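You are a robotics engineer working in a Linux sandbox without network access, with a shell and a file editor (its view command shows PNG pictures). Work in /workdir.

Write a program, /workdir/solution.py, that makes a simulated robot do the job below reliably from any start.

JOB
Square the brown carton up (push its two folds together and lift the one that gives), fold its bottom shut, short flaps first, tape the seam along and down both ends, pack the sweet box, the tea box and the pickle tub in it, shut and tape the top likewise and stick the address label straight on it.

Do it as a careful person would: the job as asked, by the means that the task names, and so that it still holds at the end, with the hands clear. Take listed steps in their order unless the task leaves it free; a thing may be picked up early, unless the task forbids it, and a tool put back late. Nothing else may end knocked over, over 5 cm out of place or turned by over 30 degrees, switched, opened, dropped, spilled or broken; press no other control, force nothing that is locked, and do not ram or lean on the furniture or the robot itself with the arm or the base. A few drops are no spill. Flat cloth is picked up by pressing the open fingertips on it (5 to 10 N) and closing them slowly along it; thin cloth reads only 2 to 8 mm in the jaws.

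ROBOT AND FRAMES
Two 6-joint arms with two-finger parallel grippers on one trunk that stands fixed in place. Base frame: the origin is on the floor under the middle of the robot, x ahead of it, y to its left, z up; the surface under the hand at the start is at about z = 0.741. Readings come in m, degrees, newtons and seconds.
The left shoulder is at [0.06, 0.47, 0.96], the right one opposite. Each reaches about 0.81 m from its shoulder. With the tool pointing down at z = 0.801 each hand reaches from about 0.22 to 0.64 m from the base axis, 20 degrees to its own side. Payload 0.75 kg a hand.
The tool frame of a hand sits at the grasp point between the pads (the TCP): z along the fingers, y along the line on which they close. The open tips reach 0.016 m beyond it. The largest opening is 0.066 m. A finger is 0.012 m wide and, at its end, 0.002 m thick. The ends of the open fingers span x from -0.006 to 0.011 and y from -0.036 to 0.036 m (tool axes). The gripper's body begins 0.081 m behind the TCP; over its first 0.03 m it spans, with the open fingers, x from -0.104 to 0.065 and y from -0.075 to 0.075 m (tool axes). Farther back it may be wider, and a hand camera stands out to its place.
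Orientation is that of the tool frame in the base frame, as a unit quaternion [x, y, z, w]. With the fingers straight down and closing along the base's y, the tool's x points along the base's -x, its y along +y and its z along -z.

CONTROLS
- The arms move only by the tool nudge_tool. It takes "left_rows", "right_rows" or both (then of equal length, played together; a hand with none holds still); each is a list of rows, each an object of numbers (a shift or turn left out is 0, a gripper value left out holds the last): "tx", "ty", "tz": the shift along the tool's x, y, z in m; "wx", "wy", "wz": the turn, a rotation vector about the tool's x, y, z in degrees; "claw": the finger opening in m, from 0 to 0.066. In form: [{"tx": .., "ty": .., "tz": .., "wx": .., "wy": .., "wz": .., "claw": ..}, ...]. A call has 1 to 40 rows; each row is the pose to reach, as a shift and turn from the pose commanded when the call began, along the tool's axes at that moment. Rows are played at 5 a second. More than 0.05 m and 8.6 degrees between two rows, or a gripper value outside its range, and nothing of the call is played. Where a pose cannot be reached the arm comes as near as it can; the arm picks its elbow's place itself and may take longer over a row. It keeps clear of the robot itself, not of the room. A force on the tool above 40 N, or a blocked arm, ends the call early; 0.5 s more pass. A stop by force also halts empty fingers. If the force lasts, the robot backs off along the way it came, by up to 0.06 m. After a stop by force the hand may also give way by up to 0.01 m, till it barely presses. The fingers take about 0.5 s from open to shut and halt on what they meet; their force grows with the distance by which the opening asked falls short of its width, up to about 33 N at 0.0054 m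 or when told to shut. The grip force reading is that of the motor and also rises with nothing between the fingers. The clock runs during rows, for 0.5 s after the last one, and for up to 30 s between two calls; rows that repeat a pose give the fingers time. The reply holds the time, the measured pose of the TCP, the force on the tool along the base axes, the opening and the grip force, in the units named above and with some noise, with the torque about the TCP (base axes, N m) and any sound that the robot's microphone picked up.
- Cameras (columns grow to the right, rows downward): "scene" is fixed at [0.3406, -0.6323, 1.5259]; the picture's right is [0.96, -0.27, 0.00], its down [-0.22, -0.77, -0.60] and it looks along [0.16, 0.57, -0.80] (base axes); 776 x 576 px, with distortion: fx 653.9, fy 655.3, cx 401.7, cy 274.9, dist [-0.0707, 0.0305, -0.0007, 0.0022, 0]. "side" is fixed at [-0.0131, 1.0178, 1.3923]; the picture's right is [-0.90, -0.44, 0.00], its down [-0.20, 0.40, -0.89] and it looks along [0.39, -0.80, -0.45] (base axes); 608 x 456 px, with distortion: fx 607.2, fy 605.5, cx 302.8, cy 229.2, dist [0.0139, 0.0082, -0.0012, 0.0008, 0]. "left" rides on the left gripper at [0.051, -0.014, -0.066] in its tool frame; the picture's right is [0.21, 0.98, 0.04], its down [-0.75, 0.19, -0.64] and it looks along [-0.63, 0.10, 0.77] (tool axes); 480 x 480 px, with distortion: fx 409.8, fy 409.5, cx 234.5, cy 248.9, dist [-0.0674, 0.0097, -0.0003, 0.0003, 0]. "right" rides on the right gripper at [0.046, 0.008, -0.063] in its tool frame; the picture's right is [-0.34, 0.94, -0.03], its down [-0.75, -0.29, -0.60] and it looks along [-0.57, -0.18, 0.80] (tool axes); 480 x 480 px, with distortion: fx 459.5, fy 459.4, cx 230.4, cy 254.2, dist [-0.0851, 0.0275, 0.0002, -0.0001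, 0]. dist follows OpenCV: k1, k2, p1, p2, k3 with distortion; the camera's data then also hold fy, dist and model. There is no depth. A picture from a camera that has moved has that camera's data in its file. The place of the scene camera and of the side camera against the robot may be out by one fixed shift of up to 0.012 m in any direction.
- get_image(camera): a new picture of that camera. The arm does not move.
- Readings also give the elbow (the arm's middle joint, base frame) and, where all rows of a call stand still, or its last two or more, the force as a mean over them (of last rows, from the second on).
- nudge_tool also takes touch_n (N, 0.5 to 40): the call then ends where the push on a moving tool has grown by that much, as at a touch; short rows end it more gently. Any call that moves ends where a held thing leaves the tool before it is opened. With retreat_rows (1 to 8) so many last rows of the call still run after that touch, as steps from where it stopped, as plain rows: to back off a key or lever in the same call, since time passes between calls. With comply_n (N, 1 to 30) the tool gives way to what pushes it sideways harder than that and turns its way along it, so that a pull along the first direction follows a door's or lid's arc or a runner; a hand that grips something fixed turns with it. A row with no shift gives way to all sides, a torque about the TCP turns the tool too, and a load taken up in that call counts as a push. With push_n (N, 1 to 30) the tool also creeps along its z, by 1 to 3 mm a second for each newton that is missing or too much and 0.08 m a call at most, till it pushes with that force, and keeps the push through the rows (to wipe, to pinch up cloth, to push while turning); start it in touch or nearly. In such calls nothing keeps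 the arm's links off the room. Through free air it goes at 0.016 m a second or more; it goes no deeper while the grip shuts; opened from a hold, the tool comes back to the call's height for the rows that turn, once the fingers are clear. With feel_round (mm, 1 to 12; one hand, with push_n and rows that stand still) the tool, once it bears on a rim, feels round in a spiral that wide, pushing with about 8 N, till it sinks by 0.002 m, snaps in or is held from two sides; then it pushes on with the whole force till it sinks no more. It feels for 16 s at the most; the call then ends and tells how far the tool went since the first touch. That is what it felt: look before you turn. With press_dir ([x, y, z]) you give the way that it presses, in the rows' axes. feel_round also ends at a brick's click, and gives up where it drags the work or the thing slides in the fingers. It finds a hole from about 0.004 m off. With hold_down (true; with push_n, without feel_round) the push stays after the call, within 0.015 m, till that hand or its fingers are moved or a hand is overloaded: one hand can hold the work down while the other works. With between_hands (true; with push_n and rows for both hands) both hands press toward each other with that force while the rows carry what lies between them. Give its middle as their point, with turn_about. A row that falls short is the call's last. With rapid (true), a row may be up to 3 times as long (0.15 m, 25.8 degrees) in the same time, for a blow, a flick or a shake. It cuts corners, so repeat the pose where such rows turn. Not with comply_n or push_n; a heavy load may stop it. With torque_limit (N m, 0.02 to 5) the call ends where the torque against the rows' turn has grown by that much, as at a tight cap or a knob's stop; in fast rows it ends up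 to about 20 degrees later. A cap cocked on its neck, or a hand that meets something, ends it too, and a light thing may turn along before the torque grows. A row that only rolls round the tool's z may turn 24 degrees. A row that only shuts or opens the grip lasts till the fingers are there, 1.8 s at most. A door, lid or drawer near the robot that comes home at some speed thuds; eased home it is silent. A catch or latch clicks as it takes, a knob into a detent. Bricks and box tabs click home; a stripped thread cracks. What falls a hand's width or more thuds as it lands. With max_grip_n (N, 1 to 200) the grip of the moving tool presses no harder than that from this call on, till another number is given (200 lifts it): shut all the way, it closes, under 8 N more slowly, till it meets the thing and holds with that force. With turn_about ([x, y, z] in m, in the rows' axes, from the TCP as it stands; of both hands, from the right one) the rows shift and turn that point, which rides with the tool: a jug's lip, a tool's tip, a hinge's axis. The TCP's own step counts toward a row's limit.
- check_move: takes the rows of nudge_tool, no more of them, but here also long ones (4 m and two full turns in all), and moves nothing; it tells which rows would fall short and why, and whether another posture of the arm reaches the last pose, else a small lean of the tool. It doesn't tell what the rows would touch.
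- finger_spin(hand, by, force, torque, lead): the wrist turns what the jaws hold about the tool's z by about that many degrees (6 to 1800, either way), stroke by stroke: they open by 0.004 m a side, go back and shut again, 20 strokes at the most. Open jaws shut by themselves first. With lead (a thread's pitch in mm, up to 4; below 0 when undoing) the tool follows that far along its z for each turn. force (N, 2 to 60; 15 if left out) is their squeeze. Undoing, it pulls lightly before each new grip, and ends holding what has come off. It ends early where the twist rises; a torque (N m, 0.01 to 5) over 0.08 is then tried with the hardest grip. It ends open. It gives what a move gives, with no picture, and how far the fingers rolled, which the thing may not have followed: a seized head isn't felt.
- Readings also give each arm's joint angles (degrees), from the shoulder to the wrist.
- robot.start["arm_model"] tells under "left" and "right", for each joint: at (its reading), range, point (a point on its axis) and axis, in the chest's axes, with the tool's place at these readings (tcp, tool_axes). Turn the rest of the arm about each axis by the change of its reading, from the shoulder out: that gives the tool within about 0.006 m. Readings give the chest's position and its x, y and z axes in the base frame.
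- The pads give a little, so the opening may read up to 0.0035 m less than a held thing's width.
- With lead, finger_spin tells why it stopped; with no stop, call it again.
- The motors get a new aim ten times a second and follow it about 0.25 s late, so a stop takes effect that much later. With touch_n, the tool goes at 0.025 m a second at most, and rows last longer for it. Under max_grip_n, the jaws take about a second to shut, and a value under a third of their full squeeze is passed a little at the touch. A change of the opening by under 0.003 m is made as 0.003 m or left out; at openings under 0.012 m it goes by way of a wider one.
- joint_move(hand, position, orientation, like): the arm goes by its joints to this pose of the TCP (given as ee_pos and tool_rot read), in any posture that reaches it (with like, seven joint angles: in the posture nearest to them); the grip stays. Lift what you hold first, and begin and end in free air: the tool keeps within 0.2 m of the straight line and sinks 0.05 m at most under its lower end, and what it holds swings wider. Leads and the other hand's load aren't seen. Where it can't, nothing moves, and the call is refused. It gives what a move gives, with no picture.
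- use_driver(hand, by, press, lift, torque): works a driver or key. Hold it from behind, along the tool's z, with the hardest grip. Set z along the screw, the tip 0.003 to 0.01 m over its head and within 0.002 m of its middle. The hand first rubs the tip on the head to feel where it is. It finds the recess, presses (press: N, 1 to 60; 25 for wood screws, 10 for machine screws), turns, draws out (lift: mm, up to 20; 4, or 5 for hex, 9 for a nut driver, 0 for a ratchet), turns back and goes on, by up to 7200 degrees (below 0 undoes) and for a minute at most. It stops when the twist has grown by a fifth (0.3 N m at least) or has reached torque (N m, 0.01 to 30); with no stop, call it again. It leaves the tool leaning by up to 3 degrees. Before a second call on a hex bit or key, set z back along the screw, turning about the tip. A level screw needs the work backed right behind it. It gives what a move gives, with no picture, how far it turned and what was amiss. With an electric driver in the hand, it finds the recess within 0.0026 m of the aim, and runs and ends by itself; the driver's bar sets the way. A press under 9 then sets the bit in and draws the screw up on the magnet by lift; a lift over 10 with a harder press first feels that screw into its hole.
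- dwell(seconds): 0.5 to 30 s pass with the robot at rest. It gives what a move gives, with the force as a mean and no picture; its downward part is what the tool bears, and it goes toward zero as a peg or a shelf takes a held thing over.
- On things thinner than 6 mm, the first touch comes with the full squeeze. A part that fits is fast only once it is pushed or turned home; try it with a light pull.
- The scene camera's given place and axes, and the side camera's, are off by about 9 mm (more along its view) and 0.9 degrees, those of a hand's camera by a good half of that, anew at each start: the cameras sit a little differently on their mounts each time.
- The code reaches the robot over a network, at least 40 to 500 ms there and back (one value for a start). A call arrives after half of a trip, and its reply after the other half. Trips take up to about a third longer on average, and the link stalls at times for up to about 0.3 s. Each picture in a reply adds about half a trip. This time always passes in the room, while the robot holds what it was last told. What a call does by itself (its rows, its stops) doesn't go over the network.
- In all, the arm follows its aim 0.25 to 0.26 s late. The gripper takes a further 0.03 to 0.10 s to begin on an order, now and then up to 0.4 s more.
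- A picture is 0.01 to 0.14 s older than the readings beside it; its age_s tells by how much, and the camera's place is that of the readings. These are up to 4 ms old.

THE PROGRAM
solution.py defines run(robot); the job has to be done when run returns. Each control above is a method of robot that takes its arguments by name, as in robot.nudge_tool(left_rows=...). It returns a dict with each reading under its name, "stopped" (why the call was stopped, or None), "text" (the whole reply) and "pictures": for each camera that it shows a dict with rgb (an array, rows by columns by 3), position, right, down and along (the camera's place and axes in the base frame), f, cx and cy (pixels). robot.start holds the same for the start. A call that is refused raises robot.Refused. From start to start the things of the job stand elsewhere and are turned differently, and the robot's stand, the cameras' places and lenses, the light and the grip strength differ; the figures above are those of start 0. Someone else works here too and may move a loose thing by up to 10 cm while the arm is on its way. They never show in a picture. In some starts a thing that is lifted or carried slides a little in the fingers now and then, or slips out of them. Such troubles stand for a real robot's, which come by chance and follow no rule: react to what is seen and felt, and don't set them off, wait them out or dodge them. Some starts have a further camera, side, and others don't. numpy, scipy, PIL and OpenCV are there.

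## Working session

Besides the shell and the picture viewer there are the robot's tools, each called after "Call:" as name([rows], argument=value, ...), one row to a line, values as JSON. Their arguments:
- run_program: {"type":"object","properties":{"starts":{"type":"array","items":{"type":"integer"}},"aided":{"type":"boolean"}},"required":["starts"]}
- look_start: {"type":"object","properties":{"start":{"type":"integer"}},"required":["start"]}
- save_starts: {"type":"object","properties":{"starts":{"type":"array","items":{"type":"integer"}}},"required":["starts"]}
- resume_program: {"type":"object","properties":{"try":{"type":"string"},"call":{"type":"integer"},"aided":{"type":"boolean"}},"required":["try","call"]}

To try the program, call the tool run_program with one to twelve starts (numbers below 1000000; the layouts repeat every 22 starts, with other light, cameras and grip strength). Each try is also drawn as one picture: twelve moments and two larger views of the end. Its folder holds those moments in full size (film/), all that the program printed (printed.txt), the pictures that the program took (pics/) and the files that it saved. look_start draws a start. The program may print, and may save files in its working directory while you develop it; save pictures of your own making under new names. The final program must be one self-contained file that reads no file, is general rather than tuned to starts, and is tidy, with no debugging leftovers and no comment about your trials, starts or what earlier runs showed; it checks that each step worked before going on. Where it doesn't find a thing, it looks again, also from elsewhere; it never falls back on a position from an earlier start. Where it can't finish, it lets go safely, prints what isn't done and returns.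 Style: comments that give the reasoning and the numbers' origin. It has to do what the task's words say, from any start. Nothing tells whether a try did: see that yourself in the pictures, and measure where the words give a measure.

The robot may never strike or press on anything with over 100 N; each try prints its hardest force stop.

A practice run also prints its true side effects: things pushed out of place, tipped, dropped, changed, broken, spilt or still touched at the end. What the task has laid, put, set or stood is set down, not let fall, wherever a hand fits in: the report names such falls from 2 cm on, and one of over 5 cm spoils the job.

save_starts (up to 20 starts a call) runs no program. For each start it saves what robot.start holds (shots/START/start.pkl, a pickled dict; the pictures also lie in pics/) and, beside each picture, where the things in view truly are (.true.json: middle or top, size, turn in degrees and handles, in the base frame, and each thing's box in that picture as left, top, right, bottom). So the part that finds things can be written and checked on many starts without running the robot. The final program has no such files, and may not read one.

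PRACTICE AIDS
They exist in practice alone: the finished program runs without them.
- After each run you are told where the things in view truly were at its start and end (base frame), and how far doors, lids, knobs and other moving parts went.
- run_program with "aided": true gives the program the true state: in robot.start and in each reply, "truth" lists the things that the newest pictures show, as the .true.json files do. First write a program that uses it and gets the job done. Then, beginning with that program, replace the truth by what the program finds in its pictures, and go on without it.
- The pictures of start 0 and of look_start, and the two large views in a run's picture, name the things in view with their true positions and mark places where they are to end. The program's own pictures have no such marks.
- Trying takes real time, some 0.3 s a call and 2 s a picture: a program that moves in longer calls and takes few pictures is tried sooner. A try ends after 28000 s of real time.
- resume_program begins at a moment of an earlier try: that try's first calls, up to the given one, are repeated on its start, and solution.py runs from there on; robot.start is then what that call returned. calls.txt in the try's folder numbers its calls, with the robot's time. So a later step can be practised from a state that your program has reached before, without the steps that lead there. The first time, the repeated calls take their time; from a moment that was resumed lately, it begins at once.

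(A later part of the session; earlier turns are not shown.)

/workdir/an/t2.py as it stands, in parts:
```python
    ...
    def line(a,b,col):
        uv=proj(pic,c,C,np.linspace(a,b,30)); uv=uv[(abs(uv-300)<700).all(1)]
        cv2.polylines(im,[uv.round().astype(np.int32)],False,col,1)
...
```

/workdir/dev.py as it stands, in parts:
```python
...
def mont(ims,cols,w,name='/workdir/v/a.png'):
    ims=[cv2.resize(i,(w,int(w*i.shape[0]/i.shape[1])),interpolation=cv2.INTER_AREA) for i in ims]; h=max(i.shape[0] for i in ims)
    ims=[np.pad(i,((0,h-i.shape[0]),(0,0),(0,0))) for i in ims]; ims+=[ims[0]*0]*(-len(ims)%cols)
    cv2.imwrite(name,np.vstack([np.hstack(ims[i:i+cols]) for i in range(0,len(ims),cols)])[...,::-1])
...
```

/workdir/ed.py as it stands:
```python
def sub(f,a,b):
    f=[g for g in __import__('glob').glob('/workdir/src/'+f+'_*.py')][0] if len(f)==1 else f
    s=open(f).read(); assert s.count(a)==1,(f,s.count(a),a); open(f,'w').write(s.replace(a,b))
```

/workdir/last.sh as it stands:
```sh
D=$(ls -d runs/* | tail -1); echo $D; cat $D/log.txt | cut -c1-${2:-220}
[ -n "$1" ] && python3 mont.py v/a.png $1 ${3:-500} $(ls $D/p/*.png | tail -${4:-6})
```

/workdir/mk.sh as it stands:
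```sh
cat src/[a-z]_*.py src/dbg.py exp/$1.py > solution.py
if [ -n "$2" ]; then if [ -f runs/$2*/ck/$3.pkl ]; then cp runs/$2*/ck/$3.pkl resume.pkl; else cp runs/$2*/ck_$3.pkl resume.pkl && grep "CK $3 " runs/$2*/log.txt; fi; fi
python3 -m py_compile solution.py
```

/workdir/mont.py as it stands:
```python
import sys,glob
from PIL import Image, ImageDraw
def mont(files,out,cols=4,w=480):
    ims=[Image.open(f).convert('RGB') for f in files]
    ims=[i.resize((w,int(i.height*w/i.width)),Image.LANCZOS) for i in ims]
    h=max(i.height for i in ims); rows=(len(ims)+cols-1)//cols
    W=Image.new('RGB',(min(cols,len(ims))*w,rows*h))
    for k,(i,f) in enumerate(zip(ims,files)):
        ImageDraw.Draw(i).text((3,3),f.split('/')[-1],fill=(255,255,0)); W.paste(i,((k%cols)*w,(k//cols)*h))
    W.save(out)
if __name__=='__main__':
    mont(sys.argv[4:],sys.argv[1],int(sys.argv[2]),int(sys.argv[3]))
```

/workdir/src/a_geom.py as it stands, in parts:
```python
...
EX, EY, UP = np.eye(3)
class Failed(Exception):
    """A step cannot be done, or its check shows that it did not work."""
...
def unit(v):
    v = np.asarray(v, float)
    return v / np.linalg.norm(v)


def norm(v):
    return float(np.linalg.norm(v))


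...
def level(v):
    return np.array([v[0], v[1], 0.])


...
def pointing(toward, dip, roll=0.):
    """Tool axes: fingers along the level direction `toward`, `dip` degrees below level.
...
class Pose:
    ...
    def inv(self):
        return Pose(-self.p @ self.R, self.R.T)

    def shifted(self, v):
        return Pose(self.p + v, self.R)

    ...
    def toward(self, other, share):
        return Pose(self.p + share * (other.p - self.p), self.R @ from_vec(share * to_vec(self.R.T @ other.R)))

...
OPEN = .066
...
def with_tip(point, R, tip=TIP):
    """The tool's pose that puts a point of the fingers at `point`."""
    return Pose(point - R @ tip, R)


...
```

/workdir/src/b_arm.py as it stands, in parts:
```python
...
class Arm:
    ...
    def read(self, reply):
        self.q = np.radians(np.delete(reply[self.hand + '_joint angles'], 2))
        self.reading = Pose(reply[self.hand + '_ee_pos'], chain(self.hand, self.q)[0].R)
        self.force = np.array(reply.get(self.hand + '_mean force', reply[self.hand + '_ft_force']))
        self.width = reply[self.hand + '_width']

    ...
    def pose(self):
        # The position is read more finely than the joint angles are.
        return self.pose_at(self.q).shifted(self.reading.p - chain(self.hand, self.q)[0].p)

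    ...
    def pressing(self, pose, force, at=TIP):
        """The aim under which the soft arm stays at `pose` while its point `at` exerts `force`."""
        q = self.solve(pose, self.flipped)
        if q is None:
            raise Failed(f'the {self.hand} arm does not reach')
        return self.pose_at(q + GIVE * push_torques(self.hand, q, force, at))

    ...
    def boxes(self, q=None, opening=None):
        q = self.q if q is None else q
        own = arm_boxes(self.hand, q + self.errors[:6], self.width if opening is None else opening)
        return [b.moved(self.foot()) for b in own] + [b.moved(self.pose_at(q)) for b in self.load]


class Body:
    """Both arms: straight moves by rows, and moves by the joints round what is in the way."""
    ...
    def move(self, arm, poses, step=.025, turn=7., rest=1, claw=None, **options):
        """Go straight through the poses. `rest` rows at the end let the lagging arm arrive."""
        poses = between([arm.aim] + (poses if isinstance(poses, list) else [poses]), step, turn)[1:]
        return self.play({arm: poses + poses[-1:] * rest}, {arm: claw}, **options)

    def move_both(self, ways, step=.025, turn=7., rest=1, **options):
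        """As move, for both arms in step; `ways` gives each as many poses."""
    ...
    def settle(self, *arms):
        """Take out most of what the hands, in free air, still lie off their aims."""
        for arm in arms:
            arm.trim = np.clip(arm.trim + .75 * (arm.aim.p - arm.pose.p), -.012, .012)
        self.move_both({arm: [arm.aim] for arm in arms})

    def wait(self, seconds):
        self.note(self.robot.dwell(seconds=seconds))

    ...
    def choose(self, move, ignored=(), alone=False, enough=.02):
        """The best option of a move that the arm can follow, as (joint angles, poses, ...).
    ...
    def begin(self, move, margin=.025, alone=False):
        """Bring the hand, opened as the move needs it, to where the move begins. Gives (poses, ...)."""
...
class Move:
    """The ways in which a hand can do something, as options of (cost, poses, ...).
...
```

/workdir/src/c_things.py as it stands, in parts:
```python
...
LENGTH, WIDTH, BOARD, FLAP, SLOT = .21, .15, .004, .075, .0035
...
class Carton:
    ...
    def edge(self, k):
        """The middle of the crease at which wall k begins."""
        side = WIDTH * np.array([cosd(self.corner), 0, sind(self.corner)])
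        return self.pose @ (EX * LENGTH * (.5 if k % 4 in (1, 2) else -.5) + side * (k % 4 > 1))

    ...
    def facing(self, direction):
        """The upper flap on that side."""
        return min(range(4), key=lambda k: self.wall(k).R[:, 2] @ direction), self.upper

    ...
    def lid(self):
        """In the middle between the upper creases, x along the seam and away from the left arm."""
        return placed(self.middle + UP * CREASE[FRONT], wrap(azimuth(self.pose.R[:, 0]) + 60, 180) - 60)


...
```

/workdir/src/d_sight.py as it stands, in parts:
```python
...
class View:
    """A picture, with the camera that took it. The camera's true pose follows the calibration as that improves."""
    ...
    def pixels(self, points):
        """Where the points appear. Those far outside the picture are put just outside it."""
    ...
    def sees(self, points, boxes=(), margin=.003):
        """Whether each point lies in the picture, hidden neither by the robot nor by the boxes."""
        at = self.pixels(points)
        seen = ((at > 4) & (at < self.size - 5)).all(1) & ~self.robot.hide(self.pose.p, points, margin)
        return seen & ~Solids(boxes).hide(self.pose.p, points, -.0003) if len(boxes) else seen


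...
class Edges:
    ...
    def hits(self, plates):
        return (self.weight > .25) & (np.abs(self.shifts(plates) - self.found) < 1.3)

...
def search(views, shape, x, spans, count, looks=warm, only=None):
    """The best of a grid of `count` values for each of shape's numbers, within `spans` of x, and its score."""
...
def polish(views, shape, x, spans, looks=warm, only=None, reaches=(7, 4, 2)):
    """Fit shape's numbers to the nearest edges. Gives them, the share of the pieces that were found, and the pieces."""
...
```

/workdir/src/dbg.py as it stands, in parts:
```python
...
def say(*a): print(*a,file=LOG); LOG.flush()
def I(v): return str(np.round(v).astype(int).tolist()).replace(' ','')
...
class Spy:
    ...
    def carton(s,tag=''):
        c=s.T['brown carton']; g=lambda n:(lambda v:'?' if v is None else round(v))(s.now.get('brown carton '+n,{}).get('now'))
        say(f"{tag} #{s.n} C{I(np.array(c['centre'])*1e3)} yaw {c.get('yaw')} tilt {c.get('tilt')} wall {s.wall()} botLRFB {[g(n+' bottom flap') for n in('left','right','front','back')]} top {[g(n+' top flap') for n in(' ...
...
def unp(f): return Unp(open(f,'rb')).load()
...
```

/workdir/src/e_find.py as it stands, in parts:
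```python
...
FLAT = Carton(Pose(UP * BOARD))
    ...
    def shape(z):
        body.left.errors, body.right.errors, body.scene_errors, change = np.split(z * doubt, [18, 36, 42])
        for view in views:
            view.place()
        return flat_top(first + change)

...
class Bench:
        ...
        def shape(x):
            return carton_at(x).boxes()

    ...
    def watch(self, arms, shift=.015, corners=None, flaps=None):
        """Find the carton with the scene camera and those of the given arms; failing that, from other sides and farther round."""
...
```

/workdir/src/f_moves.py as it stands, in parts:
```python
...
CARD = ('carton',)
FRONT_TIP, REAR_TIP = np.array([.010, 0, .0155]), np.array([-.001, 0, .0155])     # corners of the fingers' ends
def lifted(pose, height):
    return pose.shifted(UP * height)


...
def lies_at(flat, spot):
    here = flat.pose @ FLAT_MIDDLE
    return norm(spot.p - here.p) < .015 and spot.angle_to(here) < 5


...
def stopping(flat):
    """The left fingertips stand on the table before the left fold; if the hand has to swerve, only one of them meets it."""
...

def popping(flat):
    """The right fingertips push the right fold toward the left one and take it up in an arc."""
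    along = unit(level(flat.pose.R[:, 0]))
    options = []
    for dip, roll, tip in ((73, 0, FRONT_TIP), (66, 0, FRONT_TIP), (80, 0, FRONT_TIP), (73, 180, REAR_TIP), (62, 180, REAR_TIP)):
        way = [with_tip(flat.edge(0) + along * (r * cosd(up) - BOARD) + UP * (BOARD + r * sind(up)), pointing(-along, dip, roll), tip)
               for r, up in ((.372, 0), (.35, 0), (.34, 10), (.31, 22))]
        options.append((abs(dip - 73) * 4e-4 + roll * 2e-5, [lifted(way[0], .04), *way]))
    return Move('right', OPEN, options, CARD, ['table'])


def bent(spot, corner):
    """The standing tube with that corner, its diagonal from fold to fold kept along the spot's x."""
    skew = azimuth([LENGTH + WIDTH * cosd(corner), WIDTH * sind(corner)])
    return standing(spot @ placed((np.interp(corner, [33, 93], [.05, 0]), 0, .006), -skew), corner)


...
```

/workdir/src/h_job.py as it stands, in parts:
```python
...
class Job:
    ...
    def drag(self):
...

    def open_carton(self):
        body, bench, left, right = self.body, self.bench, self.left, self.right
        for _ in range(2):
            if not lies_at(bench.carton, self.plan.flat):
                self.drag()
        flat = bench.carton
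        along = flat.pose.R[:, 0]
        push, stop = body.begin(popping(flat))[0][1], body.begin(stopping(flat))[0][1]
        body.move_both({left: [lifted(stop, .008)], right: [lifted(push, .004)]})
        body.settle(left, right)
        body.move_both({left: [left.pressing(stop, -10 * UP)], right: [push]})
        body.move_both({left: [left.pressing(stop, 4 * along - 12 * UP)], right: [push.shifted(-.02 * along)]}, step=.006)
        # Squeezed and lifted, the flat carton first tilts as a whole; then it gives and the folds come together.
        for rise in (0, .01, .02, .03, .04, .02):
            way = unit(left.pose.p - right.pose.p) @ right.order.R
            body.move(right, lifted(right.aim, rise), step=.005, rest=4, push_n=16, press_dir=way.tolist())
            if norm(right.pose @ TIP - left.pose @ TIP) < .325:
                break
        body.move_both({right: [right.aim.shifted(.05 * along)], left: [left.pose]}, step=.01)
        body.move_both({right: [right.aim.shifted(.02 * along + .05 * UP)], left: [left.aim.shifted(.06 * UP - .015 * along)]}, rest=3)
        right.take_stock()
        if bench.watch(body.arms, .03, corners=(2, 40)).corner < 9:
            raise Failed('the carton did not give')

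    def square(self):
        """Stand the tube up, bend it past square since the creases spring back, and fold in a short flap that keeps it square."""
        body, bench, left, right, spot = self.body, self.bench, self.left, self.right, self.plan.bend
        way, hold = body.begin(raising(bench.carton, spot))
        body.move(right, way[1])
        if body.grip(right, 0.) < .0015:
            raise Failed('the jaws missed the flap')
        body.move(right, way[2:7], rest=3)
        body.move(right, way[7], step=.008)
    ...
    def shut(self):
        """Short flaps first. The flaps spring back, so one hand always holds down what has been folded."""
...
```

```bash
cd /workdir && grep -n "^TIP\|^def pointing" -A6 src/a_geom.py | head -30
(cat exp/full.py; cat <<'EOF'
def main(job):
    body,bench,left,right=job.body,job.bench,job.left,job.right
    def wall(): return SPY.now['brown carton left wall']['now'],SPY.now['brown carton']['tilt']
    for ldip in(68,56):
        flat=bench.carton; along=flat.pose.R[:,0]
        m=stopping(flat); R=pointing(along,ldip,0); stop=with_tip(flat.edge(0)-BOARD*along+.001*UP,R,FRONT_TIP)
        if ldip==68: say('chosen',I(np.degrees(np.arcsin(body.choose(m,alone=True)[1][1].R[2]))))
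        m.options=[(-1,[lifted(stop,.04),stop])]+m.options
        push,stop=body.begin(popping(flat))[0][1],body.begin(m)[0][1]; say('dips',I(np.degrees(np.arcsin(stop.R[2]))),I(np.degrees(np.arcsin(push.R[2]))))
        body.move(left,lifted(stop,.008)); body.settle(left); body.move(left,left.pressing(stop,-10*UP))
        for dz in(0,.003,-.003,-.006):
            def at(c,gap=0): return with_tip(flat.at(flat.pose,c).edge(2)+(gap-BOARD)*along+dz*UP,push.R,FRONT_TIP)
            body.move(right,at(2,.016)); body.move(right,at(2,.009),step=.004); body.settle(right)
            out=''
            for c,f in((2,4),(2,16),(7,16),(13,16),(13,23)):
                d=unit(flat.edge(0)-at(c)@FRONT_TIP)
                body.move_both({right:[right.pressing(at(c),f*d,FRONT_TIP)],left:[left.pressing(stop,-.6*f*d-10*UP,FRONT_TIP)]},step=.006)
                out+=f' z{((right.pose@FRONT_TIP)[2]-bench.height)*1e3:.1f} F{norm(right.force):.0f} {wall()}'
                if wall()[0]>9: break
            say(dz,f'L{((left.pose@FRONT_TIP)[2]-bench.height)*1e3:.1f}',out)
            body.move_both({right:[right.pressing(at(c),3*d,FRONT_TIP),at(2),at(2,.016)],left:[left.pressing(stop,-10*UP)]*3},step=.01)
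        body.move_both({right:[lifted(right.aim,.04)],left:[lifted(stop,.04)]}); bench.watch([right])
EOF
) > exp/e40.py; sh mk.sh e40 053 73
```

```text
76:def pointing(toward, dip, roll=0.):
77-    """Tool axes: fingers along the level direction `toward`, `dip` degrees below level.
78-
79-    At roll 0 the hand's camera is on top (or ahead, for a dip of 90); at 180 underneath.
80-    """
81-    d = unit(level(toward))
82-    return axes_zx(d * cosd(dip) - UP * sind(dip), d * sind(dip) + UP * cosd(dip)) @ rot(UP, roll)
--
183:TIP = np.array([.0045, 0., .0155])          # middle of the fingers' ends, in tool axes
184-
185-# The gripper's body in tool axes, measured in pictures: rail, camera, its bracket, the housing on
186-# the other side (two steps), its bracket, motor, wrist.
187-BODY = [Box(Pose(), *extents) for extents in (
188-    ((-.022, .017), (-.076, .076), (-.100, -.076)),
189-    ((.040, .066), (-.028, .028), (-.096, -.064)),
```

```bash
cd /workdir && sh mk.sh e40 053 76
```

```text
(no output)
```

Call:
resume_program(try="053_start0", call=76, aided=true)

```text
start 0: the program ran to its end; ended at 277 s after 91 calls; force stops 0; side effects: none; picture: runs/054_start0/film.png
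truly, at the start (base frame, m): brown carton middle [0.477, -0.1, 0.743], turned -93.0 degrees; sweet box middle [0.367, 0.255, 0.76], turned -28.0 degrees; brown carton inside top [0.432, -0.098, 0.82], turned -93.0 degrees; tea box middle [0.37, 0.083, 0.762], turned 177.0 degrees; pickle tub middle [0.48, 0.294, 0.761], turned -135.0 degrees; address label middle [0.605, 0.148, 0.816], turned -93.0 degrees; brown carton left bottom flap middle [0.394, -0.066, 0.75], turned to 0.0 degrees (shut 90.0, open 0.0); brown carton front bottom flap middle [0.388, -0.096, 0.743], turned to 0.0 degrees (shut 90.0, open 0.0); brown carton back bottom flap middle [0.38, -0.245, 0.752], turned to 0.0 degrees (shut 90.0, open 0.0); brown carton left wall middle [0.478, -0.07, 0.75], turned to 2.0 degrees (shut 90.0, open 0.0); brown carton right bottom flap middle [0.383, -0.276, 0.746], turned to -0.0 degrees (shut 90.0, open 0.0); brown carton back wall middle [0.469, -0.25, 0.752], turned to 178.0 degrees (shut 90.0, open 0.0); brown carton right wall middle [0.467, -0.28, 0.746], turned to 2.0 degrees (shut 90.0, open 0.0); brown carton left top flap middle [0.563, -0.075, 0.75], turned to 0.0 degrees (shut 90.0, open 0.0); brown carton front top flap middle [0.566, -0.105, 0.743], turned to 0.0 degrees (shut 90.0, open 0.0); brown carton back top flap middle [0.558, -0.255, 0.752], turned to 0.0 degrees (shut 90.0, open 0.0)
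truly, at the end (base frame, m): brown carton middle [0.436, -0.093, 0.743], turned -66.0 degrees; sweet box middle [0.608, 0.319, 0.76], turned 165.0 degrees; brown carton inside top [0.395, -0.111, 0.82], turned -66.0 degrees; tea box middle [0.383, 0.329, 0.762], turned -134.0 degrees; pickle tub middle [0.48, 0.294, 0.761], turned -135.0 degrees; address label middle [0.605, 0.148, 0.816], turned -93.0 degrees; brown carton left wall middle [0.423, -0.065, 0.75], turned to 2.0 degrees (shut 90.0, open 0.0); brown carton left top flap middle [0.501, -0.031, 0.75], turned to 0.0 degrees (shut 90.0, open 0.0); brown carton left bottom flap middle [0.346, -0.1, 0.75], turned to 0.1 degrees (shut 90.0, open 0.0); brown carton front top flap middle [0.517, -0.057, 0.743], turned to 0.2 degrees (shut 90.0, open 0.0); brown carton front bottom flap middle [0.355, -0.129, 0.743], turned to 0.1 degrees (shut 90.0, open 0.0); brown carton back bottom flap middle [0.416, -0.266, 0.752], turned to 0.3 degrees (shut 90.0, open 0.0); label feeder middle [0.631, 0.147, 0.779], turned -93.0 degrees; brown carton right bottom flap middle [0.431, -0.292, 0.746], turned to 0.0 degrees (shut 90.0, open 0.0); brown carton back wall middle [0.497, -0.23, 0.752], turned to 178.0 degrees (shut 90.0, open 0.0); brown carton back top flap middle [0.578, -0.194, 0.752], turned to 0.2 degrees (shut 90.0, open 0.0)
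truly, parts that move: brown carton left bottom flap turns from 90 (shut) to 0 (open) degrees: 0 at the start, 0 to 0.1 on the way, 0.1 at the end; brown carton front bottom flap turns from 90 (shut) to 0 (open) degrees: 0 at the start, 0 to 0.1 on the way, 0.1 at the end; brown carton back bottom flap turns from 90 (shut) to 0 (open) degrees: 0 at the start, 0 to 0.3 on the way, 0.3 at the end; brown carton left wall turns from 90 (shut) to 0 (open) degrees: 2 at the start, 2 to 12.3 on the way, 2 at the end; brown carton right bottom flap turns from 90 (shut) to 0 (open) degrees: -0 at the start, -0 to 0.1 on the way, 0 at the end; brown carton back wall turns from 90 (shut) to 0 (open) degrees: 178 at the start, 167.7 to 178 on the way, 178 at the end; brown carton right wall turns from 90 (shut) to 0 (open) degrees: 2 at the start, 2 to 12.3 on the way, 2 at the end; brown carton left top flap turns from 90 (shut) to 0 (open) degrees: 0 at the start, 0 to 0 on the way, 0 at the end
```

```bash
cd /workdir && sh last.sh
```

```text
runs/054_start0
chosen [22,0,-68]
dips [22,0,-68] [10,0,-80]
TEXT 91 ['stopped in row 5 (right hand): the arm was blocked (hand on something outside); the commanded pose is now the measured one']
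0 L6.0  z4.7 F7 (2.0, 0) z4.9 F16 (2.0, 0) z18.8 F16 (2.0, 2) z31.6 F14 (2.0, 4) z33.1 F3 (2.0, 4)
0.003 L5.8  z11.1 F10 (2.0, 0) z11.4 F15 (2.0, 0) z21.7 F15 (5.9, 0) z37.8 F15 (12.3, 0)
TEXT 108 ['stopped in row 5 (right hand): the arm was blocked (hand on something outside); the commanded pose is now the measured one']
-0.003 L6.0  z4.9 F6 (2.0, 0) z4.9 F16 (2.0, 0) z15.8 F17 (2.0, 2) z30.9 F17 (2.0, 4) z29.9 F3 (2.0, 4)
TEXT 117 ['stopped in row 5 (right hand): the arm was blocked (hand on something outside); the commanded pose is now the measured one']
-0.006 L6.2  z4.3 F13 (2.0, 0) z4.7 F15 (2.0, 0) z10.2 F17 (2.0, 1) z25.1 F17 (2.0, 3) z26.0 F4 (2.0, 3)
track #122 v2 0s share 0.71 moved [-1,5,0] 0 corner 2 flaps [] | ERR [0,0,-1] 0.0 true corner 2 tilt 0 flaps []
dips [34,0,-56] [10,0,-80]
TEXT 135 ['stopped in row 5 (right hand): the arm was blocked (hand on something outside); the commanded pose is now the measured one']
0 L8.3  z6.1 F5 (2.0, 0) z5.2 F15 (2.0, 0) z17.9 F18 (2.0, 2) z32.5 F16 (2.0, 4) z32.4 F4 (2.0, 4)
0.003 L9.8  z11.2 F5 (2.0, 2) z13.7 F6 (2.0, 2) z19.6 F6 (2.0, 0) z34.7 F5 (2.0, 0) z35.5 F5 (2.0, 0)
TEXT 153 ['stopped in row 5 (right hand): the arm was blocked (hand on something outside); the commanded pose is now the measured one']
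-0.003 L8.6  z5.1 F8 (2.0, 0) z5.0 F18 (2.0, 0) z11.5 F20 (2.0, 1) z26.2 F20 (2.0, 3) z26.5 F5 (2.0, 3)
-0.006 L10.3  z11.3 F22 (2.0, 2) z11.8 F23 (2.0, 2) z13.2 F7 (2.0, 3) z19.5 F9 (2.0, 0) z21.0 F3 (2.0, 0)
track #167 v2 0s share 0.66 moved [-1,-5,0] 3 corner 2 flaps [] | ERR [0,0,-1] -0.0 true corner 2 tilt 0 flaps []
real 165
```

```bash
cd /workdir && ./py an/calls.py 054 84 99 | cut -c1-120; ./py an/calls.py 054 137 144 | cut -c1-120
```

```text
84 n r3 [537,-349,750] F[-4,0,2] w66 C[442,-92,743] y-69 t0 w2 [0,0,0,?]  
85 n r3 [535,-344,748] F[3,-1,0] w66 C[442,-92,743] y-69 t0 w2 [0,0,?,0]  
86 n r2 [532,-342,746] F[4,0,-1] w66 C[442,-92,743] y-69 t0 w2 [0,0,?,0]  
87 n l5 [398,14,744] F[-8,11,21] w65 r5 [527,-331,744] F[6,-2,-3] w66 C[441,-85,743] y-70 t0 w2 [0,0,0,0]  
88 n l8 [399,14,744] F[-6,13,14] w66 r8 [526,-331,744] F[11,-12,0] w66 C[441,-85,743] y-70 t0 w2 [0,0,0,0]  
89 n l4 [399,14,744] F[-6,13,14] w66 r4 [526,-331,758] F[11,-11,-3] w66 C[441,-85,747] y-70 t2 w2 [0,0,0,0]  
90 n l4 [399,14,744] F[-5,13,10] w66 r4 [525,-331,771] F[5,-13,-4] w66 C[440,-85,751] y-70 t4 w2 [0,0,0,0]  
91 n l5 [399,14,744] F[1,-1,0] w66 r5 [525,-331,772] F[3,0,-1] w66 C[441,-86,752] y-70 t4 w2 [0,0,0,0]  stopped in row 5
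92 n l10 [399,14,744] F[-4,6,21] w66 r10 [533,-348,747] F[-6,0,1] w66 C[441,-86,743] y-70 t0 w2 [0,0,0,?]  
93 n r2 [533,-348,748] F[-3,1,0] w66 C[441,-86,743] y-70 t0 w2 [0,0,0,?]  
94 n r3 [533,-344,748] F[6,1,-3] w66 C[441,-86,743] y-70 t0 w2 [0,0,0,?]  
95 n r2 [533,-342,749] F[3,1,-3] w66 C[441,-86,743] y-70 t0 w2 [0,0,0,?]  
96 n l5 [399,14,744] F[-6,8,19] w66 r5 [528,-333,750] F[9,-2,-4] w66 C[441,-86,743] y-69 t0 w2 [0,0,0,0]  
97 n l8 [399,14,744] F[-4,10,11] w66 r8 [526,-332,750] F[6,-13,-2] w66 C[441,-86,743] y-69 t0 w2 [0,0,0,0]  
98 n l4 [399,14,744] F[-5,14,10] w66 r4 [525,-332,761] F[7,-13,-2] w66 C[441,-86,743] y-69 t0 w6 [0,0,0,0]  
99 n l4 [399,14,744] F[-5,13,8] w66 r4 [525,-329,777] F[7,-13,-3] w66 C[440,-86,743] y-70 t0 w12 [0,0,0,0]  
137 n r2 [534,-341,751] F[-5,0,1] w66 C[446,-97,745] y-69 t1 w2 [0,0,?,0]  
138 n r3 [534,-337,751] F[5,0,-2] w66 C[446,-97,746] y-69 t2 w2 [0,0,?,0]  
139 n r2 [533,-337,750] F[5,0,-1] w66 C[446,-97,746] y-69 t2 w2 [0,0,?,0]  
140 n l5 [403,17,745] F[0,3,14] w66 r5 [527,-322,750] F[4,-2,-1] w66 C[435,-86,747] y-68 t2 w2 [0,0,?,0]  
141 n l8 [403,16,745] F[-3,9,10] w66 r8 [516,-289,753] F[5,-2,2] w66 C[435,-87,748] y-68 t2 w2 [0,0,?,0]  
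142 n l4 [403,16,745] F[-1,6,9] w66 r4 [507,-279,758] F[5,1,-3] w66 C[436,-88,743] y-68 t0 w2 [0,0,?,0]  
143 n l4 [403,15,746] F[2,6,5] w66 r4 [505,-278,773] F[4,1,-3] w66 C[436,-88,743] y-68 t0 w2 [0,0,?,0]  
144 n l5 [393,6,747] F[0,1,2] w66 r5 [495,-257,774] F[4,0,-2] w66 C[434,-93,743] y-66 t0 w2 [0,0,?,0]  
```

```bash
cd /workdir
python3 - <<'EOF'
from ed import sub
sub('b','''    def wait(self, seconds):''','''    def creep(self, arm, goal, stages=3):
        """Go straight to the goal in stages, and before each take out what the hand lies beside its line."""
        start, way = arm.aim, unit(goal.p - arm.aim.p)
        for k in range(1, stages + 1):
            off = arm.aim.p - arm.pose.p
            arm.trim = np.clip(arm.trim + .75 * (off - way * (off @ way)), -.012, .012)
            if not self.move(arm, start.toward(goal, k / stages), step=.008):
                return False
        return True

    def wait(self, seconds):''')
s=open('src/f_moves.py').read(); a=s.index('def popping'); b=s.index('def bent')
s=s[:a]+'''GIVING = ((2, 16), (8, 16), (16, 15), (26, 10), (38, 6), (50, 4), (60, 4))       # the corner, and the push on the fold there


def popping(flat):
    """The right fingertips push the right fold toward the left one and take it up in its arc."""
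    along = unit(level(flat.pose.R[:, 0]))
    folds = [flat.at(flat.pose, corner).edge(2) - BOARD * along for corner, _ in GIVING]
    options = []
    for dip, roll, tip in ((76, 0, FRONT_TIP), (68, 0, FRONT_TIP), (82, 0, FRONT_TIP), (73, 180, REAR_TIP), (62, 180, REAR_TIP)):
        way = [with_tip(fold, pointing(-along, dip, roll), tip) for fold in [folds[0] + .022 * along, *folds]]
        options.append((abs(dip - 76) * 4e-4 + roll * 2e-5, [lifted(way[0], .03), *way], tip))
    return Move('right', OPEN, options, CARD, ['table'])


'''+s[b:]
open('src/f_moves.py','w').write(s)
s=open('src/h_job.py').read(); a=s.index('    def open_carton'); b=s.index('    def square')
s=s[:a]+'''    def squeeze(self, higher):
        """Push the folds together and lift the right one.

        It gives only if the push passes between the two layers; 4 mm above or below, it clamps them
        shut. So the right hand first feels for the table, and takes its height from there.
        """
        body, left, right, flat = self.body, self.left, self.right, self.bench.carton
        along = flat.pose.R[:, 0]
        (_, before, *arc), tip = body.begin(popping(flat))
        (_, stop), = body.begin(stopping(flat))
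        ground = lifted(before, self.bench.height - min((before @ corner)[2] for corner in (FRONT_TIP, REAR_TIP)))
        body.move_both({left: [lifted(stop, .008)], right: [lifted(ground, .008)]})
        body.settle(left, right)
        body.move_both({left: [left.pressing(stop, -10 * UP)], right: [right.pressing(ground, -8 * UP)]}, step=.008)
        higher += np.clip(right.pose.p[2] - ground.p[2], -.004, .005)
        body.move(right, lifted(before, higher))
        body.creep(right, lifted(arc[0], higher).shifted(-.01 * along), 4)
        pushes = [push * unit(flat.edge(0) - pose @ tip) for pose, (_, push) in zip(arc, GIVING)]
        body.move_both({right: [right.pressing(lifted(pose, higher), push, tip) for pose, push in zip(arc, pushes)],
                        left: [left.pressing(stop, -.6 * level(push) - 10 * UP) for push in pushes]}, step=.007)
        body.move_both({right: [right.pose, right.pose.shifted(.05 * along - .02 * UP)], left: [left.pose] * 2}, step=.01)
        body.move_both({right: [right.aim.shifted(.02 * along + .06 * UP)], left: [left.aim.shifted(.06 * UP - .015 * along)]})
        left.idle = right.idle = True

    def open_carton(self):
        bench = self.bench
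        for higher in (0, .002, -.002, .004, 0):
            for _ in range(2):
                if not lies_at(bench.carton, self.plan.flat):
                    self.drag()
            self.squeeze(higher)
            if bench.watch(self.body.arms, .03, corners=(2, 40)).corner > 9:
                return
            bench.carton.corner = FLAT.corner
        raise Failed('the carton does not give')

'''+s[b:]
open('src/h_job.py','w').write(s)
EOF
sh mk.sh full 053 76; ./py an/dry.py 0
```

```text
0 OK 0 45 52 69 19 91 96 44 29 31 31 31 15 84 93 56 | t=784 n=336 cpu=13
```

Call:
resume_program(try="053_start0", call=76, aided=true)

```text
start 0: the program ran to its end; ended at 327 s after 104 calls; force stops 0; side effects: parcel back bottom is still touched; parcel front bottom is still touched; picture: runs/055_start0/film.png
truly, at the start (base frame, m): brown carton middle [0.477, -0.1, 0.743], turned -93.0 degrees; sweet box middle [0.367, 0.255, 0.76], turned -28.0 degrees; brown carton inside top [0.432, -0.098, 0.82], turned -93.0 degrees; tea box middle [0.37, 0.083, 0.762], turned 177.0 degrees; pickle tub middle [0.48, 0.294, 0.761], turned -135.0 degrees; address label middle [0.605, 0.148, 0.816], turned -93.0 degrees; brown carton left bottom flap middle [0.394, -0.066, 0.75], turned to 0.0 degrees (shut 90.0, open 0.0); brown carton front bottom flap middle [0.388, -0.096, 0.743], turned to 0.0 degrees (shut 90.0, open 0.0); brown carton back bottom flap middle [0.38, -0.245, 0.752], turned to 0.0 degrees (shut 90.0, open 0.0); brown carton left wall middle [0.478, -0.07, 0.75], turned to 2.0 degrees (shut 90.0, open 0.0); brown carton right bottom flap middle [0.383, -0.276, 0.746], turned to -0.0 degrees (shut 90.0, open 0.0); brown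 carton back wall middle [0.469, -0.25, 0.752], turned to 178.0 degrees (shut 90.0, open 0.0); brown carton right wall middle [0.467, -0.28, 0.746], turned to 2.0 degrees (shut 90.0, open 0.0); brown carton left top flap middle [0.563, -0.075, 0.75], turned to 0.0 degrees (shut 90.0, open 0.0); brown carton front top flap middle [0.566, -0.105, 0.743], turned to 0.0 degrees (shut 90.0, open 0.0); brown carton back top flap middle [0.558, -0.255, 0.752], turned to 0.0 degrees (shut 90.0, open 0.0)
truly, at the end (base frame, m): brown carton middle [0.408, -0.161, 0.868], turned -27.0 degrees; sweet box middle [0.608, 0.319, 0.76], turned 165.0 degrees; brown carton inside top [0.444, -0.093, 0.912], turned -27.0 degrees; tea box middle [0.383, 0.329, 0.762], turned -134.0 degrees; pickle tub middle [0.48, 0.294, 0.761], turned -135.0 degrees; address label middle [0.605, 0.148, 0.816], turned -93.0 degrees; brown carton left bottom flap middle [0.383, -0.062, 0.914], turned to 90.0 degrees (shut 90.0, open 0.0); brown carton left wall middle [0.349, -0.044, 0.868], turned to 89.8 degrees (shut 90.0, open 0.0); brown carton front bottom flap middle [0.426, -0.128, 0.918], turned to 90.3 degrees (shut 90.0, open 0.0); brown carton back bottom flap middle [0.462, -0.059, 0.918], turned to 90.3 degrees (shut 90.0, open 0.0); brown carton back wall middle [0.48, -0.025, 0.868], turned to 90.2 degrees (shut 90.0, open 0.0); brown carton right bottom flap middle [0.505, -0.125, 0.914], turned to 90.0 degrees (shut 90.0, open 0.0); brown carton left top flap middle [0.349, -0.044, 0.783], turned to -1.3 degrees (shut 90.0, open 0.0); brown carton back top flap middle [0.479, -0.027, 0.779], turned to 3.3 degrees (shut 90.0, open 0.0); brown carton front top flap middle [0.407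, -0.164, 0.779], turned to -4.7 degrees (shut 90.0, open 0.0); brown carton right wall middle [0.539, -0.143, 0.868], turned to 89.8 degrees (shut 90.0, open 0.0)
truly, parts that move: brown carton left bottom flap turns from 90 (shut) to 0 (open) degrees: 0 at the start, 0 to 117.1 on the way, 90 at the end; brown carton front bottom flap turns from 90 (shut) to 0 (open) degrees: 0 at the start, -2.3 to 90.4 on the way, 90.3 at the end; brown carton back bottom flap turns from 90 (shut) to 0 (open) degrees: 0 at the start, -26.4 to 91.6 on the way, 90.3 at the end; brown carton left wall turns from 90 (shut) to 0 (open) degrees: 2 at the start, 2 to 135 on the way, 89.8 at the end; brown carton right bottom flap turns from 90 (shut) to 0 (open) degrees: -0 at the start, -0 to 112.1 on the way, 90 at the end; brown carton back wall turns from 90 (shut) to 0 (open) degrees: 178 at the start, 45 to 178 on the way, 90.2 at the end; brown carton right wall turns from 90 (shut) to 0 (open) degrees: 2 at the start, 2 to 135 on the way, 89.8 at the end; brown carton left top flap turns from 90 (shut) to 0 (open) degrees: 0 at the start, -4.3 to 0 on the way, -1.3 at the end
```

```bash
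cd /workdir && sh last.sh
```

```text
runs/055_start0
== CK s2 #76 t=133.1
-- opening the carton
track #96 v3 1s share 0.64 moved [-1,6,20] -1 corner 18 flaps [] | ERR [0,-1,0] -0.1 true corner 17 tilt 0 flaps []
== CK s3 #96 t=163.4
-- squaring it up
track #117 v2 0s share 0.41 moved [1,-9,3] -1 corner 81 flaps [] | ERR [1,1,-2] -0.5 true corner 81 tilt 2 flaps []
track #131 v3 0s share 0.57 moved [2,-2,0] 0 corner 92 flaps [18] | ERR [2,1,1] -0.3 true corner 92 tilt 0 flaps [17]
== CK s4 #131 t=231.0
-- setting it in place
== CK s5 #139 t=247.0
-- shutting the bottom
track #145 v3 0s share 0.46 moved [8,-1,2] -0 corner 84 flaps [20,-2,-2,0] | ERR [1,3,1] 0.1 true corner 84 tilt 0 flaps [17,0,-4,0]
track #160 v2 0s share 0.61 moved [-4,-9,0] -2 corner 90 flaps [62,118,-4,-3] | ERR [1,1,0] -0.6 true corner 90 tilt 0 flaps [113,112,-4,-2]
track #170 v2 1s share 0.46 moved [4,-6,2] -0 corner 89 flaps [82,83,92,1] | ERR [0,0,1] 0.2 true corner 90 tilt 1 flaps [90,90,90,-0]
track #180 v2 1s share 0.41 moved [-1,3,-4] -0 corner 92 flaps [58,82,47,88] | ERR [-3,2,-1] -0.0 true corner 90 tilt 0 flaps [90,90,90,90]
Traceback (most recent call last):
  File "solution.py", line 2217, in run
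    try: main(job)
         ~~~~^^^^^
  File "solution.py", line 2323, in main
    job.k=k; checkpoint(job,f's{k}'); say('--',steps[k][0]); steps[k][1]()
                                                             ~~~~~~~~~~~^^
  File "solution.py", line 2025, in shut
    raise Failed('the long flaps are not down')
<run_path>.Failed: the long flaps are not down

real 218
```

```bash
cd /workdir && sed -n '/^def rim/,/^BEARINGS/p' src/d_sight.py; cat > an/tr.py <<'EOF'
"""./py an/tr.py RUN N.. : tracker calls, fitted (red) and true (green)"""
from dev import *
def load(run,n):
    ns,V,last,args,t,G,c=unp(glob.glob(f'/workdir/runs/{run}*/tr/{n}.pkl')[0]); views=[]
    for rgb,told,q,hand,focal,centre,dist,pose,robot in V:
        v=View.__new__(View); v.rgb,v.told,v.q,v.focal,v.centre,v.dist,v.pose,v.robot=rgb,told,q,focal,centre,dist,pose,robot; v.arm=hand; v.size=np.array(rgb.shape[1::-1])
        r,g,b=cv2.split(np.log(cv2.GaussianBlur(rgb.astype(np.float32),(0,0),.6)+6)); v.tones=np.dstack([(r+g+b)/3,r-g,g-b]); views.append(v)
    if t: t=t.at(G.inv()@t.pose); t.flaps={k:0 if np.isnan(a) else a for k,a in t.flaps.items()}
    return views,last,args,t,c
def draw(v,cs,crop=True):
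    im=cv2.resize(v.rgb,None,fx=2,fy=2); P=[]
    for c,col in cs:
        if c is None: continue
        B=c.boxes()
        for b in B:
            pts=np.concatenate([b.pose@(np.linspace(p,q,25)*b.half) for p,q in(((-1,-1,-1),(1,-1,-1)),((1,-1,-1),(1,1,-1)),((1,1,-1),(-1,1,-1)),((-1,1,-1),(-1,-1,-1)))]); P.append(v.pixels(pts)*2)
            if col:
                for x,y in v.pixels(pts[v.sees(pts,B)])*2+.5: cv2.circle(im,(int(x),int(y)),1,col,-1)
    P=np.concatenate(P); lo=np.maximum(P.min(0)-40,0).astype(int); hi=(P.max(0)+40).astype(int)
    return im[lo[1]:hi[1],lo[0]:hi[0]] if crop else im
if __name__=='__main__':
    ims=[]
    for n in sys.argv[2:]:
        views,last,args,t,c=load(sys.argv[1],n); ims+=[draw(v,[(t,(0,255,0)),(c or last,(255,0,0))]) for v in views]
    mont(ims,min(len(ims),4) if len(ims)!=6 else 3,420)
EOF
./py an/tr.py 055 160 180
```

```text
def rim(half_x, half_y):
    """A rectangle's edges in pieces of about 2 cm, each as its start, its end and a point 1 mm inside."""
    corners = np.array([(1, 1, 0), (-1, 1, 0), (-1, -1, 0), (1, -1, 0)]) * [half_x, half_y, 0]
    pieces = []
    for a, b in zip(corners, np.roll(corners, -1, 0)):
        n = max(1, round(norm(b - a) / .022))
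        pieces += [a + np.outer(k + np.array([.1, .9, .5]), b - a) / n + np.outer([0, 0, .001], np.cross(UP, unit(b - a)))
                   for k in range(n)]
    return np.array(pieces)


class Edges:
    """The pieces of edge that a view should show of some plates, and how much each shift of a
    piece across itself, by up to `reach` pixels, looks like the end of an even face."""

    def __init__(self, view, plates, reach, looks=warm, only=None):
        self.view, self.reach = view, reach
        local, index = [np.zeros((0, 3, 3))], []
        for k in range(len(plates)) if only is None else only:
            facing = unit(view.pose.p - plates[k].pose.p) @ plates[k].pose.R[:, 2]
            if abs(facing) > .12:
                local.append(rim(*plates[k].half[:2].round(4)) + UP * np.sign(facing) * plates[k].half[2])
                index += [k] * len(local[-1])
        self.local, self.index = np.concatenate(local), np.array(index, int)
        if index:
            start, end, inside = self.points(plates).transpose(1, 0, 2)
            # Where the face runs on into the next plate, as over an unbent crease, there is no edge to see.
            seen = view.sees(inside, plates) & (np.abs(Solids(plates).distance(2.5 * (start + end) - 4 * inside)) > .0005)
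            self.local, self.index = self.local[seen], self.index[seen]
        start, end, inside = view.pixels(self.points(plates)).transpose(1, 0, 2)
        self.middle, normal = (start + end) / 2, (end - start)[:, ::-1] * [1, -1]
        normal *= np.sign(((self.middle - inside) * normal).sum(1, keepdims=True))
        self.normal = normal / (np.linalg.norm(normal, axis=1, keepdims=True) + 1e-9)
        self.evidence = np.zeros((0, 2 * reach + 1), np.float32)
        if len(start):
            along = start[:, None] + np.linspace(0, 1, 7)[:, None] * (end - start)[:, None]
            profile = view.tones_at(along[:, :, None] + np.arange(-reach - 7, reach + 2)[:, None] * self.normal[:, None, None]).mean(1)
            at = {k: profile[:, 7 + k:8 + k + 2 * reach] for k in range(-7, 2)}
            step, uneven = (np.linalg.norm(d * [1, 3, 2], axis=2)
                            for d in (at[1] - at[-1], (at[-2] + at[-3]) / 2 - (at[-5] + at[-6] + at[-7]) / 3))
            # Asking for an even inside passes over the wood's grain and the far side of the board's cut edge.
            self.evidence = np.nan_to_num(np.log1p(step / .03) * np.exp(-(uneven / (.06 + .2 * step)) ** 2)
                                          * looks(at[-3])).astype(np.float32)

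    def points(self, plates):
        R, p = np.array([b.pose.R for b in plates]), np.array([b.pose.p for b in plates])
        return self.local @ R[self.index].transpose(0, 2, 1) + p[self.index, None]

    def shifts(self, plates):
        return ((self.view.pixels(self.points(plates)[:, :2]).mean(1) - self.middle) * self.normal).sum(1)

    def match(self):
        """Each piece's best shift, to a fraction of a pixel, and a weight for it."""
        k = np.clip(self.evidence.argmax(1), 1, 2 * self.reach - 1)
        a, b, c = (self.evidence[np.arange(len(k)), k + d] for d in (-1, 0, 1))
        self.found = k - self.reach + np.clip(.5 * (a - c) / np.minimum(a - 2 * b + c, -1e-6), -.5, .5)
        self.weight = np.clip(b - GRAIN, 0, 1) * (b >= a) * (b >= c)
        return self

    def misses(self, plates):
        return (self.shifts(plates) - self.found) * self.weight

    def hits(self, plates):
        return (self.weight > .25) & (np.abs(self.shifts(plates) - self.found) < 1.3)

    def share(self, plates):
        return self.hits(plates).sum() / (len(self.found) + 8)


GRAIN = .6          # the evidence that a picture's grain gives by itself


def search(views, shape, x, spans, count, looks=warm, only=None):
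    """The best of a grid of `count` values for each of shape's numbers, within `spans` of x, and its score."""
    x, spans = np.array(x, float), np.array(spans, float)
    steps = np.diag(spans)[spans > 0]
    grid = np.array(list(itertools.product(np.linspace(-1, 1, count), repeat=len(steps))), np.float32)
    scores = -1e-3 * (grid ** 2).sum(1)
    for view in views:
        edges = Edges(view, shape(x), 1, looks, only)
        if len(edges.index):
            slopes = np.array([edges.shifts(shape(x + .1 * step)) * 10 for step in steps], np.float32)
            edges = Edges(view, shape(x), int(min(np.abs(slopes).sum(0).max(), 110)) + 1, looks, only)
            slack = int(np.median(np.linalg.norm(slopes, axis=0)) / (count - 1) + 1.5)
            evidence = np.maximum(cv2.dilate(edges.evidence, np.ones((1, 2 * slack + 1))), GRAIN) - GRAIN
            shifts = np.clip((grid @ slopes + edges.reach + .5).astype(int), 0, 2 * edges.reach)
            scores += np.minimum(evidence, 1.5)[np.arange(len(evidence)), shifts].sum(1)
    return x + grid[scores.argmax()] @ steps, float(scores.max())


def scan(views, shape, seeds, spans, looks=warm):
    """The best place among those within `spans` of any seed."""
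    def best(places, spans, keep):
        return sorted((search(views, shape, x, spans, 9, looks) for x in places), key=lambda found: -found[1])[:keep]

    return best([x for x, _ in best(seeds, spans, 8)], .35 * np.array(spans), 1)[0][0]


def around(x, spans, counts):
    """A grid of seeds about x, so spaced that their spans overlap a little."""
    return x + 1.8 * np.array(spans) * list(itertools.product(*(np.arange(n) - (n - 1) / 2 for n in counts)))


def polish(views, shape, x, spans, looks=warm, only=None, reaches=(7, 4, 2)):
    """Fit shape's numbers to the nearest edges. Gives them, the share of the pieces that were found, and the pieces."""
    x, spans = np.array(x, float), np.array(spans, float)
    steps = np.diag(spans)[spans > 0]
    for reach in reaches:
        plates = shape(x)
        edges = [Edges(view, plates, reach, looks, only).match() for view in views]

        def misses(change):
            moved = shape(x + change @ steps)
            return np.concatenate([e.misses(moved) for e in edges] + [change * 2])

        x = x + least_squares(misses, np.zeros(len(steps)), loss='cauchy', f_scale=reach / 3, max_nfev=8).x @ steps
    plates = shape(x)
    found = np.concatenate([e.hits(plates) for e in edges])
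    return x, float(found.sum() / (len(found) + 8)), edges


BEARINGS = np.array([heading(a)[:2] for a in range(0, 360, 12)])
```

View /workdir/v/a.png

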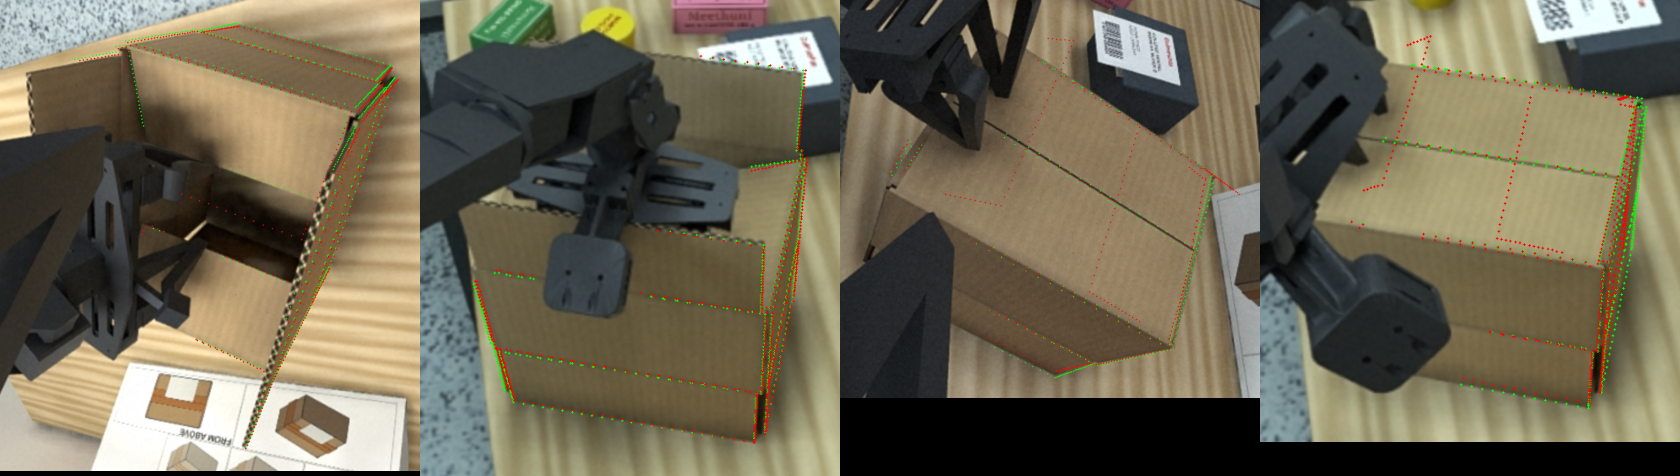

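```bash
cd /workdir && cat > an/t8.py <<'EOF'
from an.tr import *
for n in (131,145,160,170,180):
    views,last,args,t,c=load('055',n); out=[]
    for side in(-EX,EX,EY,-EY):
        key=t.facing(t.lid.R@side); k=4+list(t.flaps).index(key)
        def shape(x):
            c=t.at(t.pose); c.flaps[key]=x[0]; return c.boxes()
        for lo,hi in((30,75),)+(((t.flaps[key]-15,t.flaps[key]+15),) if t.flaps[key]<30 else ()):
            x=max((search(views,shape,[a],[10],11,only=[k]) for a in np.linspace(lo+8,hi-8,3)),key=lambda f:f[1])[0]
            x,share,E=polish(views,shape,x,[10],only=[k],reaches=(4,2)); h=np.concatenate([e.hits(shape(x)) for e in E])
            out.append(f'{t.flaps[key]:.0f}:{x[0]:.0f} {h.sum()}/{len(h)}')
    print(n,' | '.join(out))
EOF
./py an/t8.py
```

```text
131 17:45 3/11 | 17:17 24/38 | 0:47 9/28 | 0:1 16/28 | -4:64 12/45 | -4:-5 12/20 | -0:63 11/52 | -0:2 17/28
145 17:32 5/26 | 17:20 11/27 | 0:28 1/21 | 0:1 13/24 | -4:45 1/20 | -4:-5 12/19 | 0:78 10/53 | 0:3 16/33
160 113:87 5/9 | 112:70 8/12 | -4:55 6/27 | -4:-5 6/6 | -2:52 3/14 | -2:-2 6/7
170 90:82 3/13 | 90:56 10/26 | 90:46 0/0 | -0:29 9/36 | -0:1 13/24
180 90:58 3/17 | 90:79 2/32 | 90:46 0/0 | 90:81 16/35
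```

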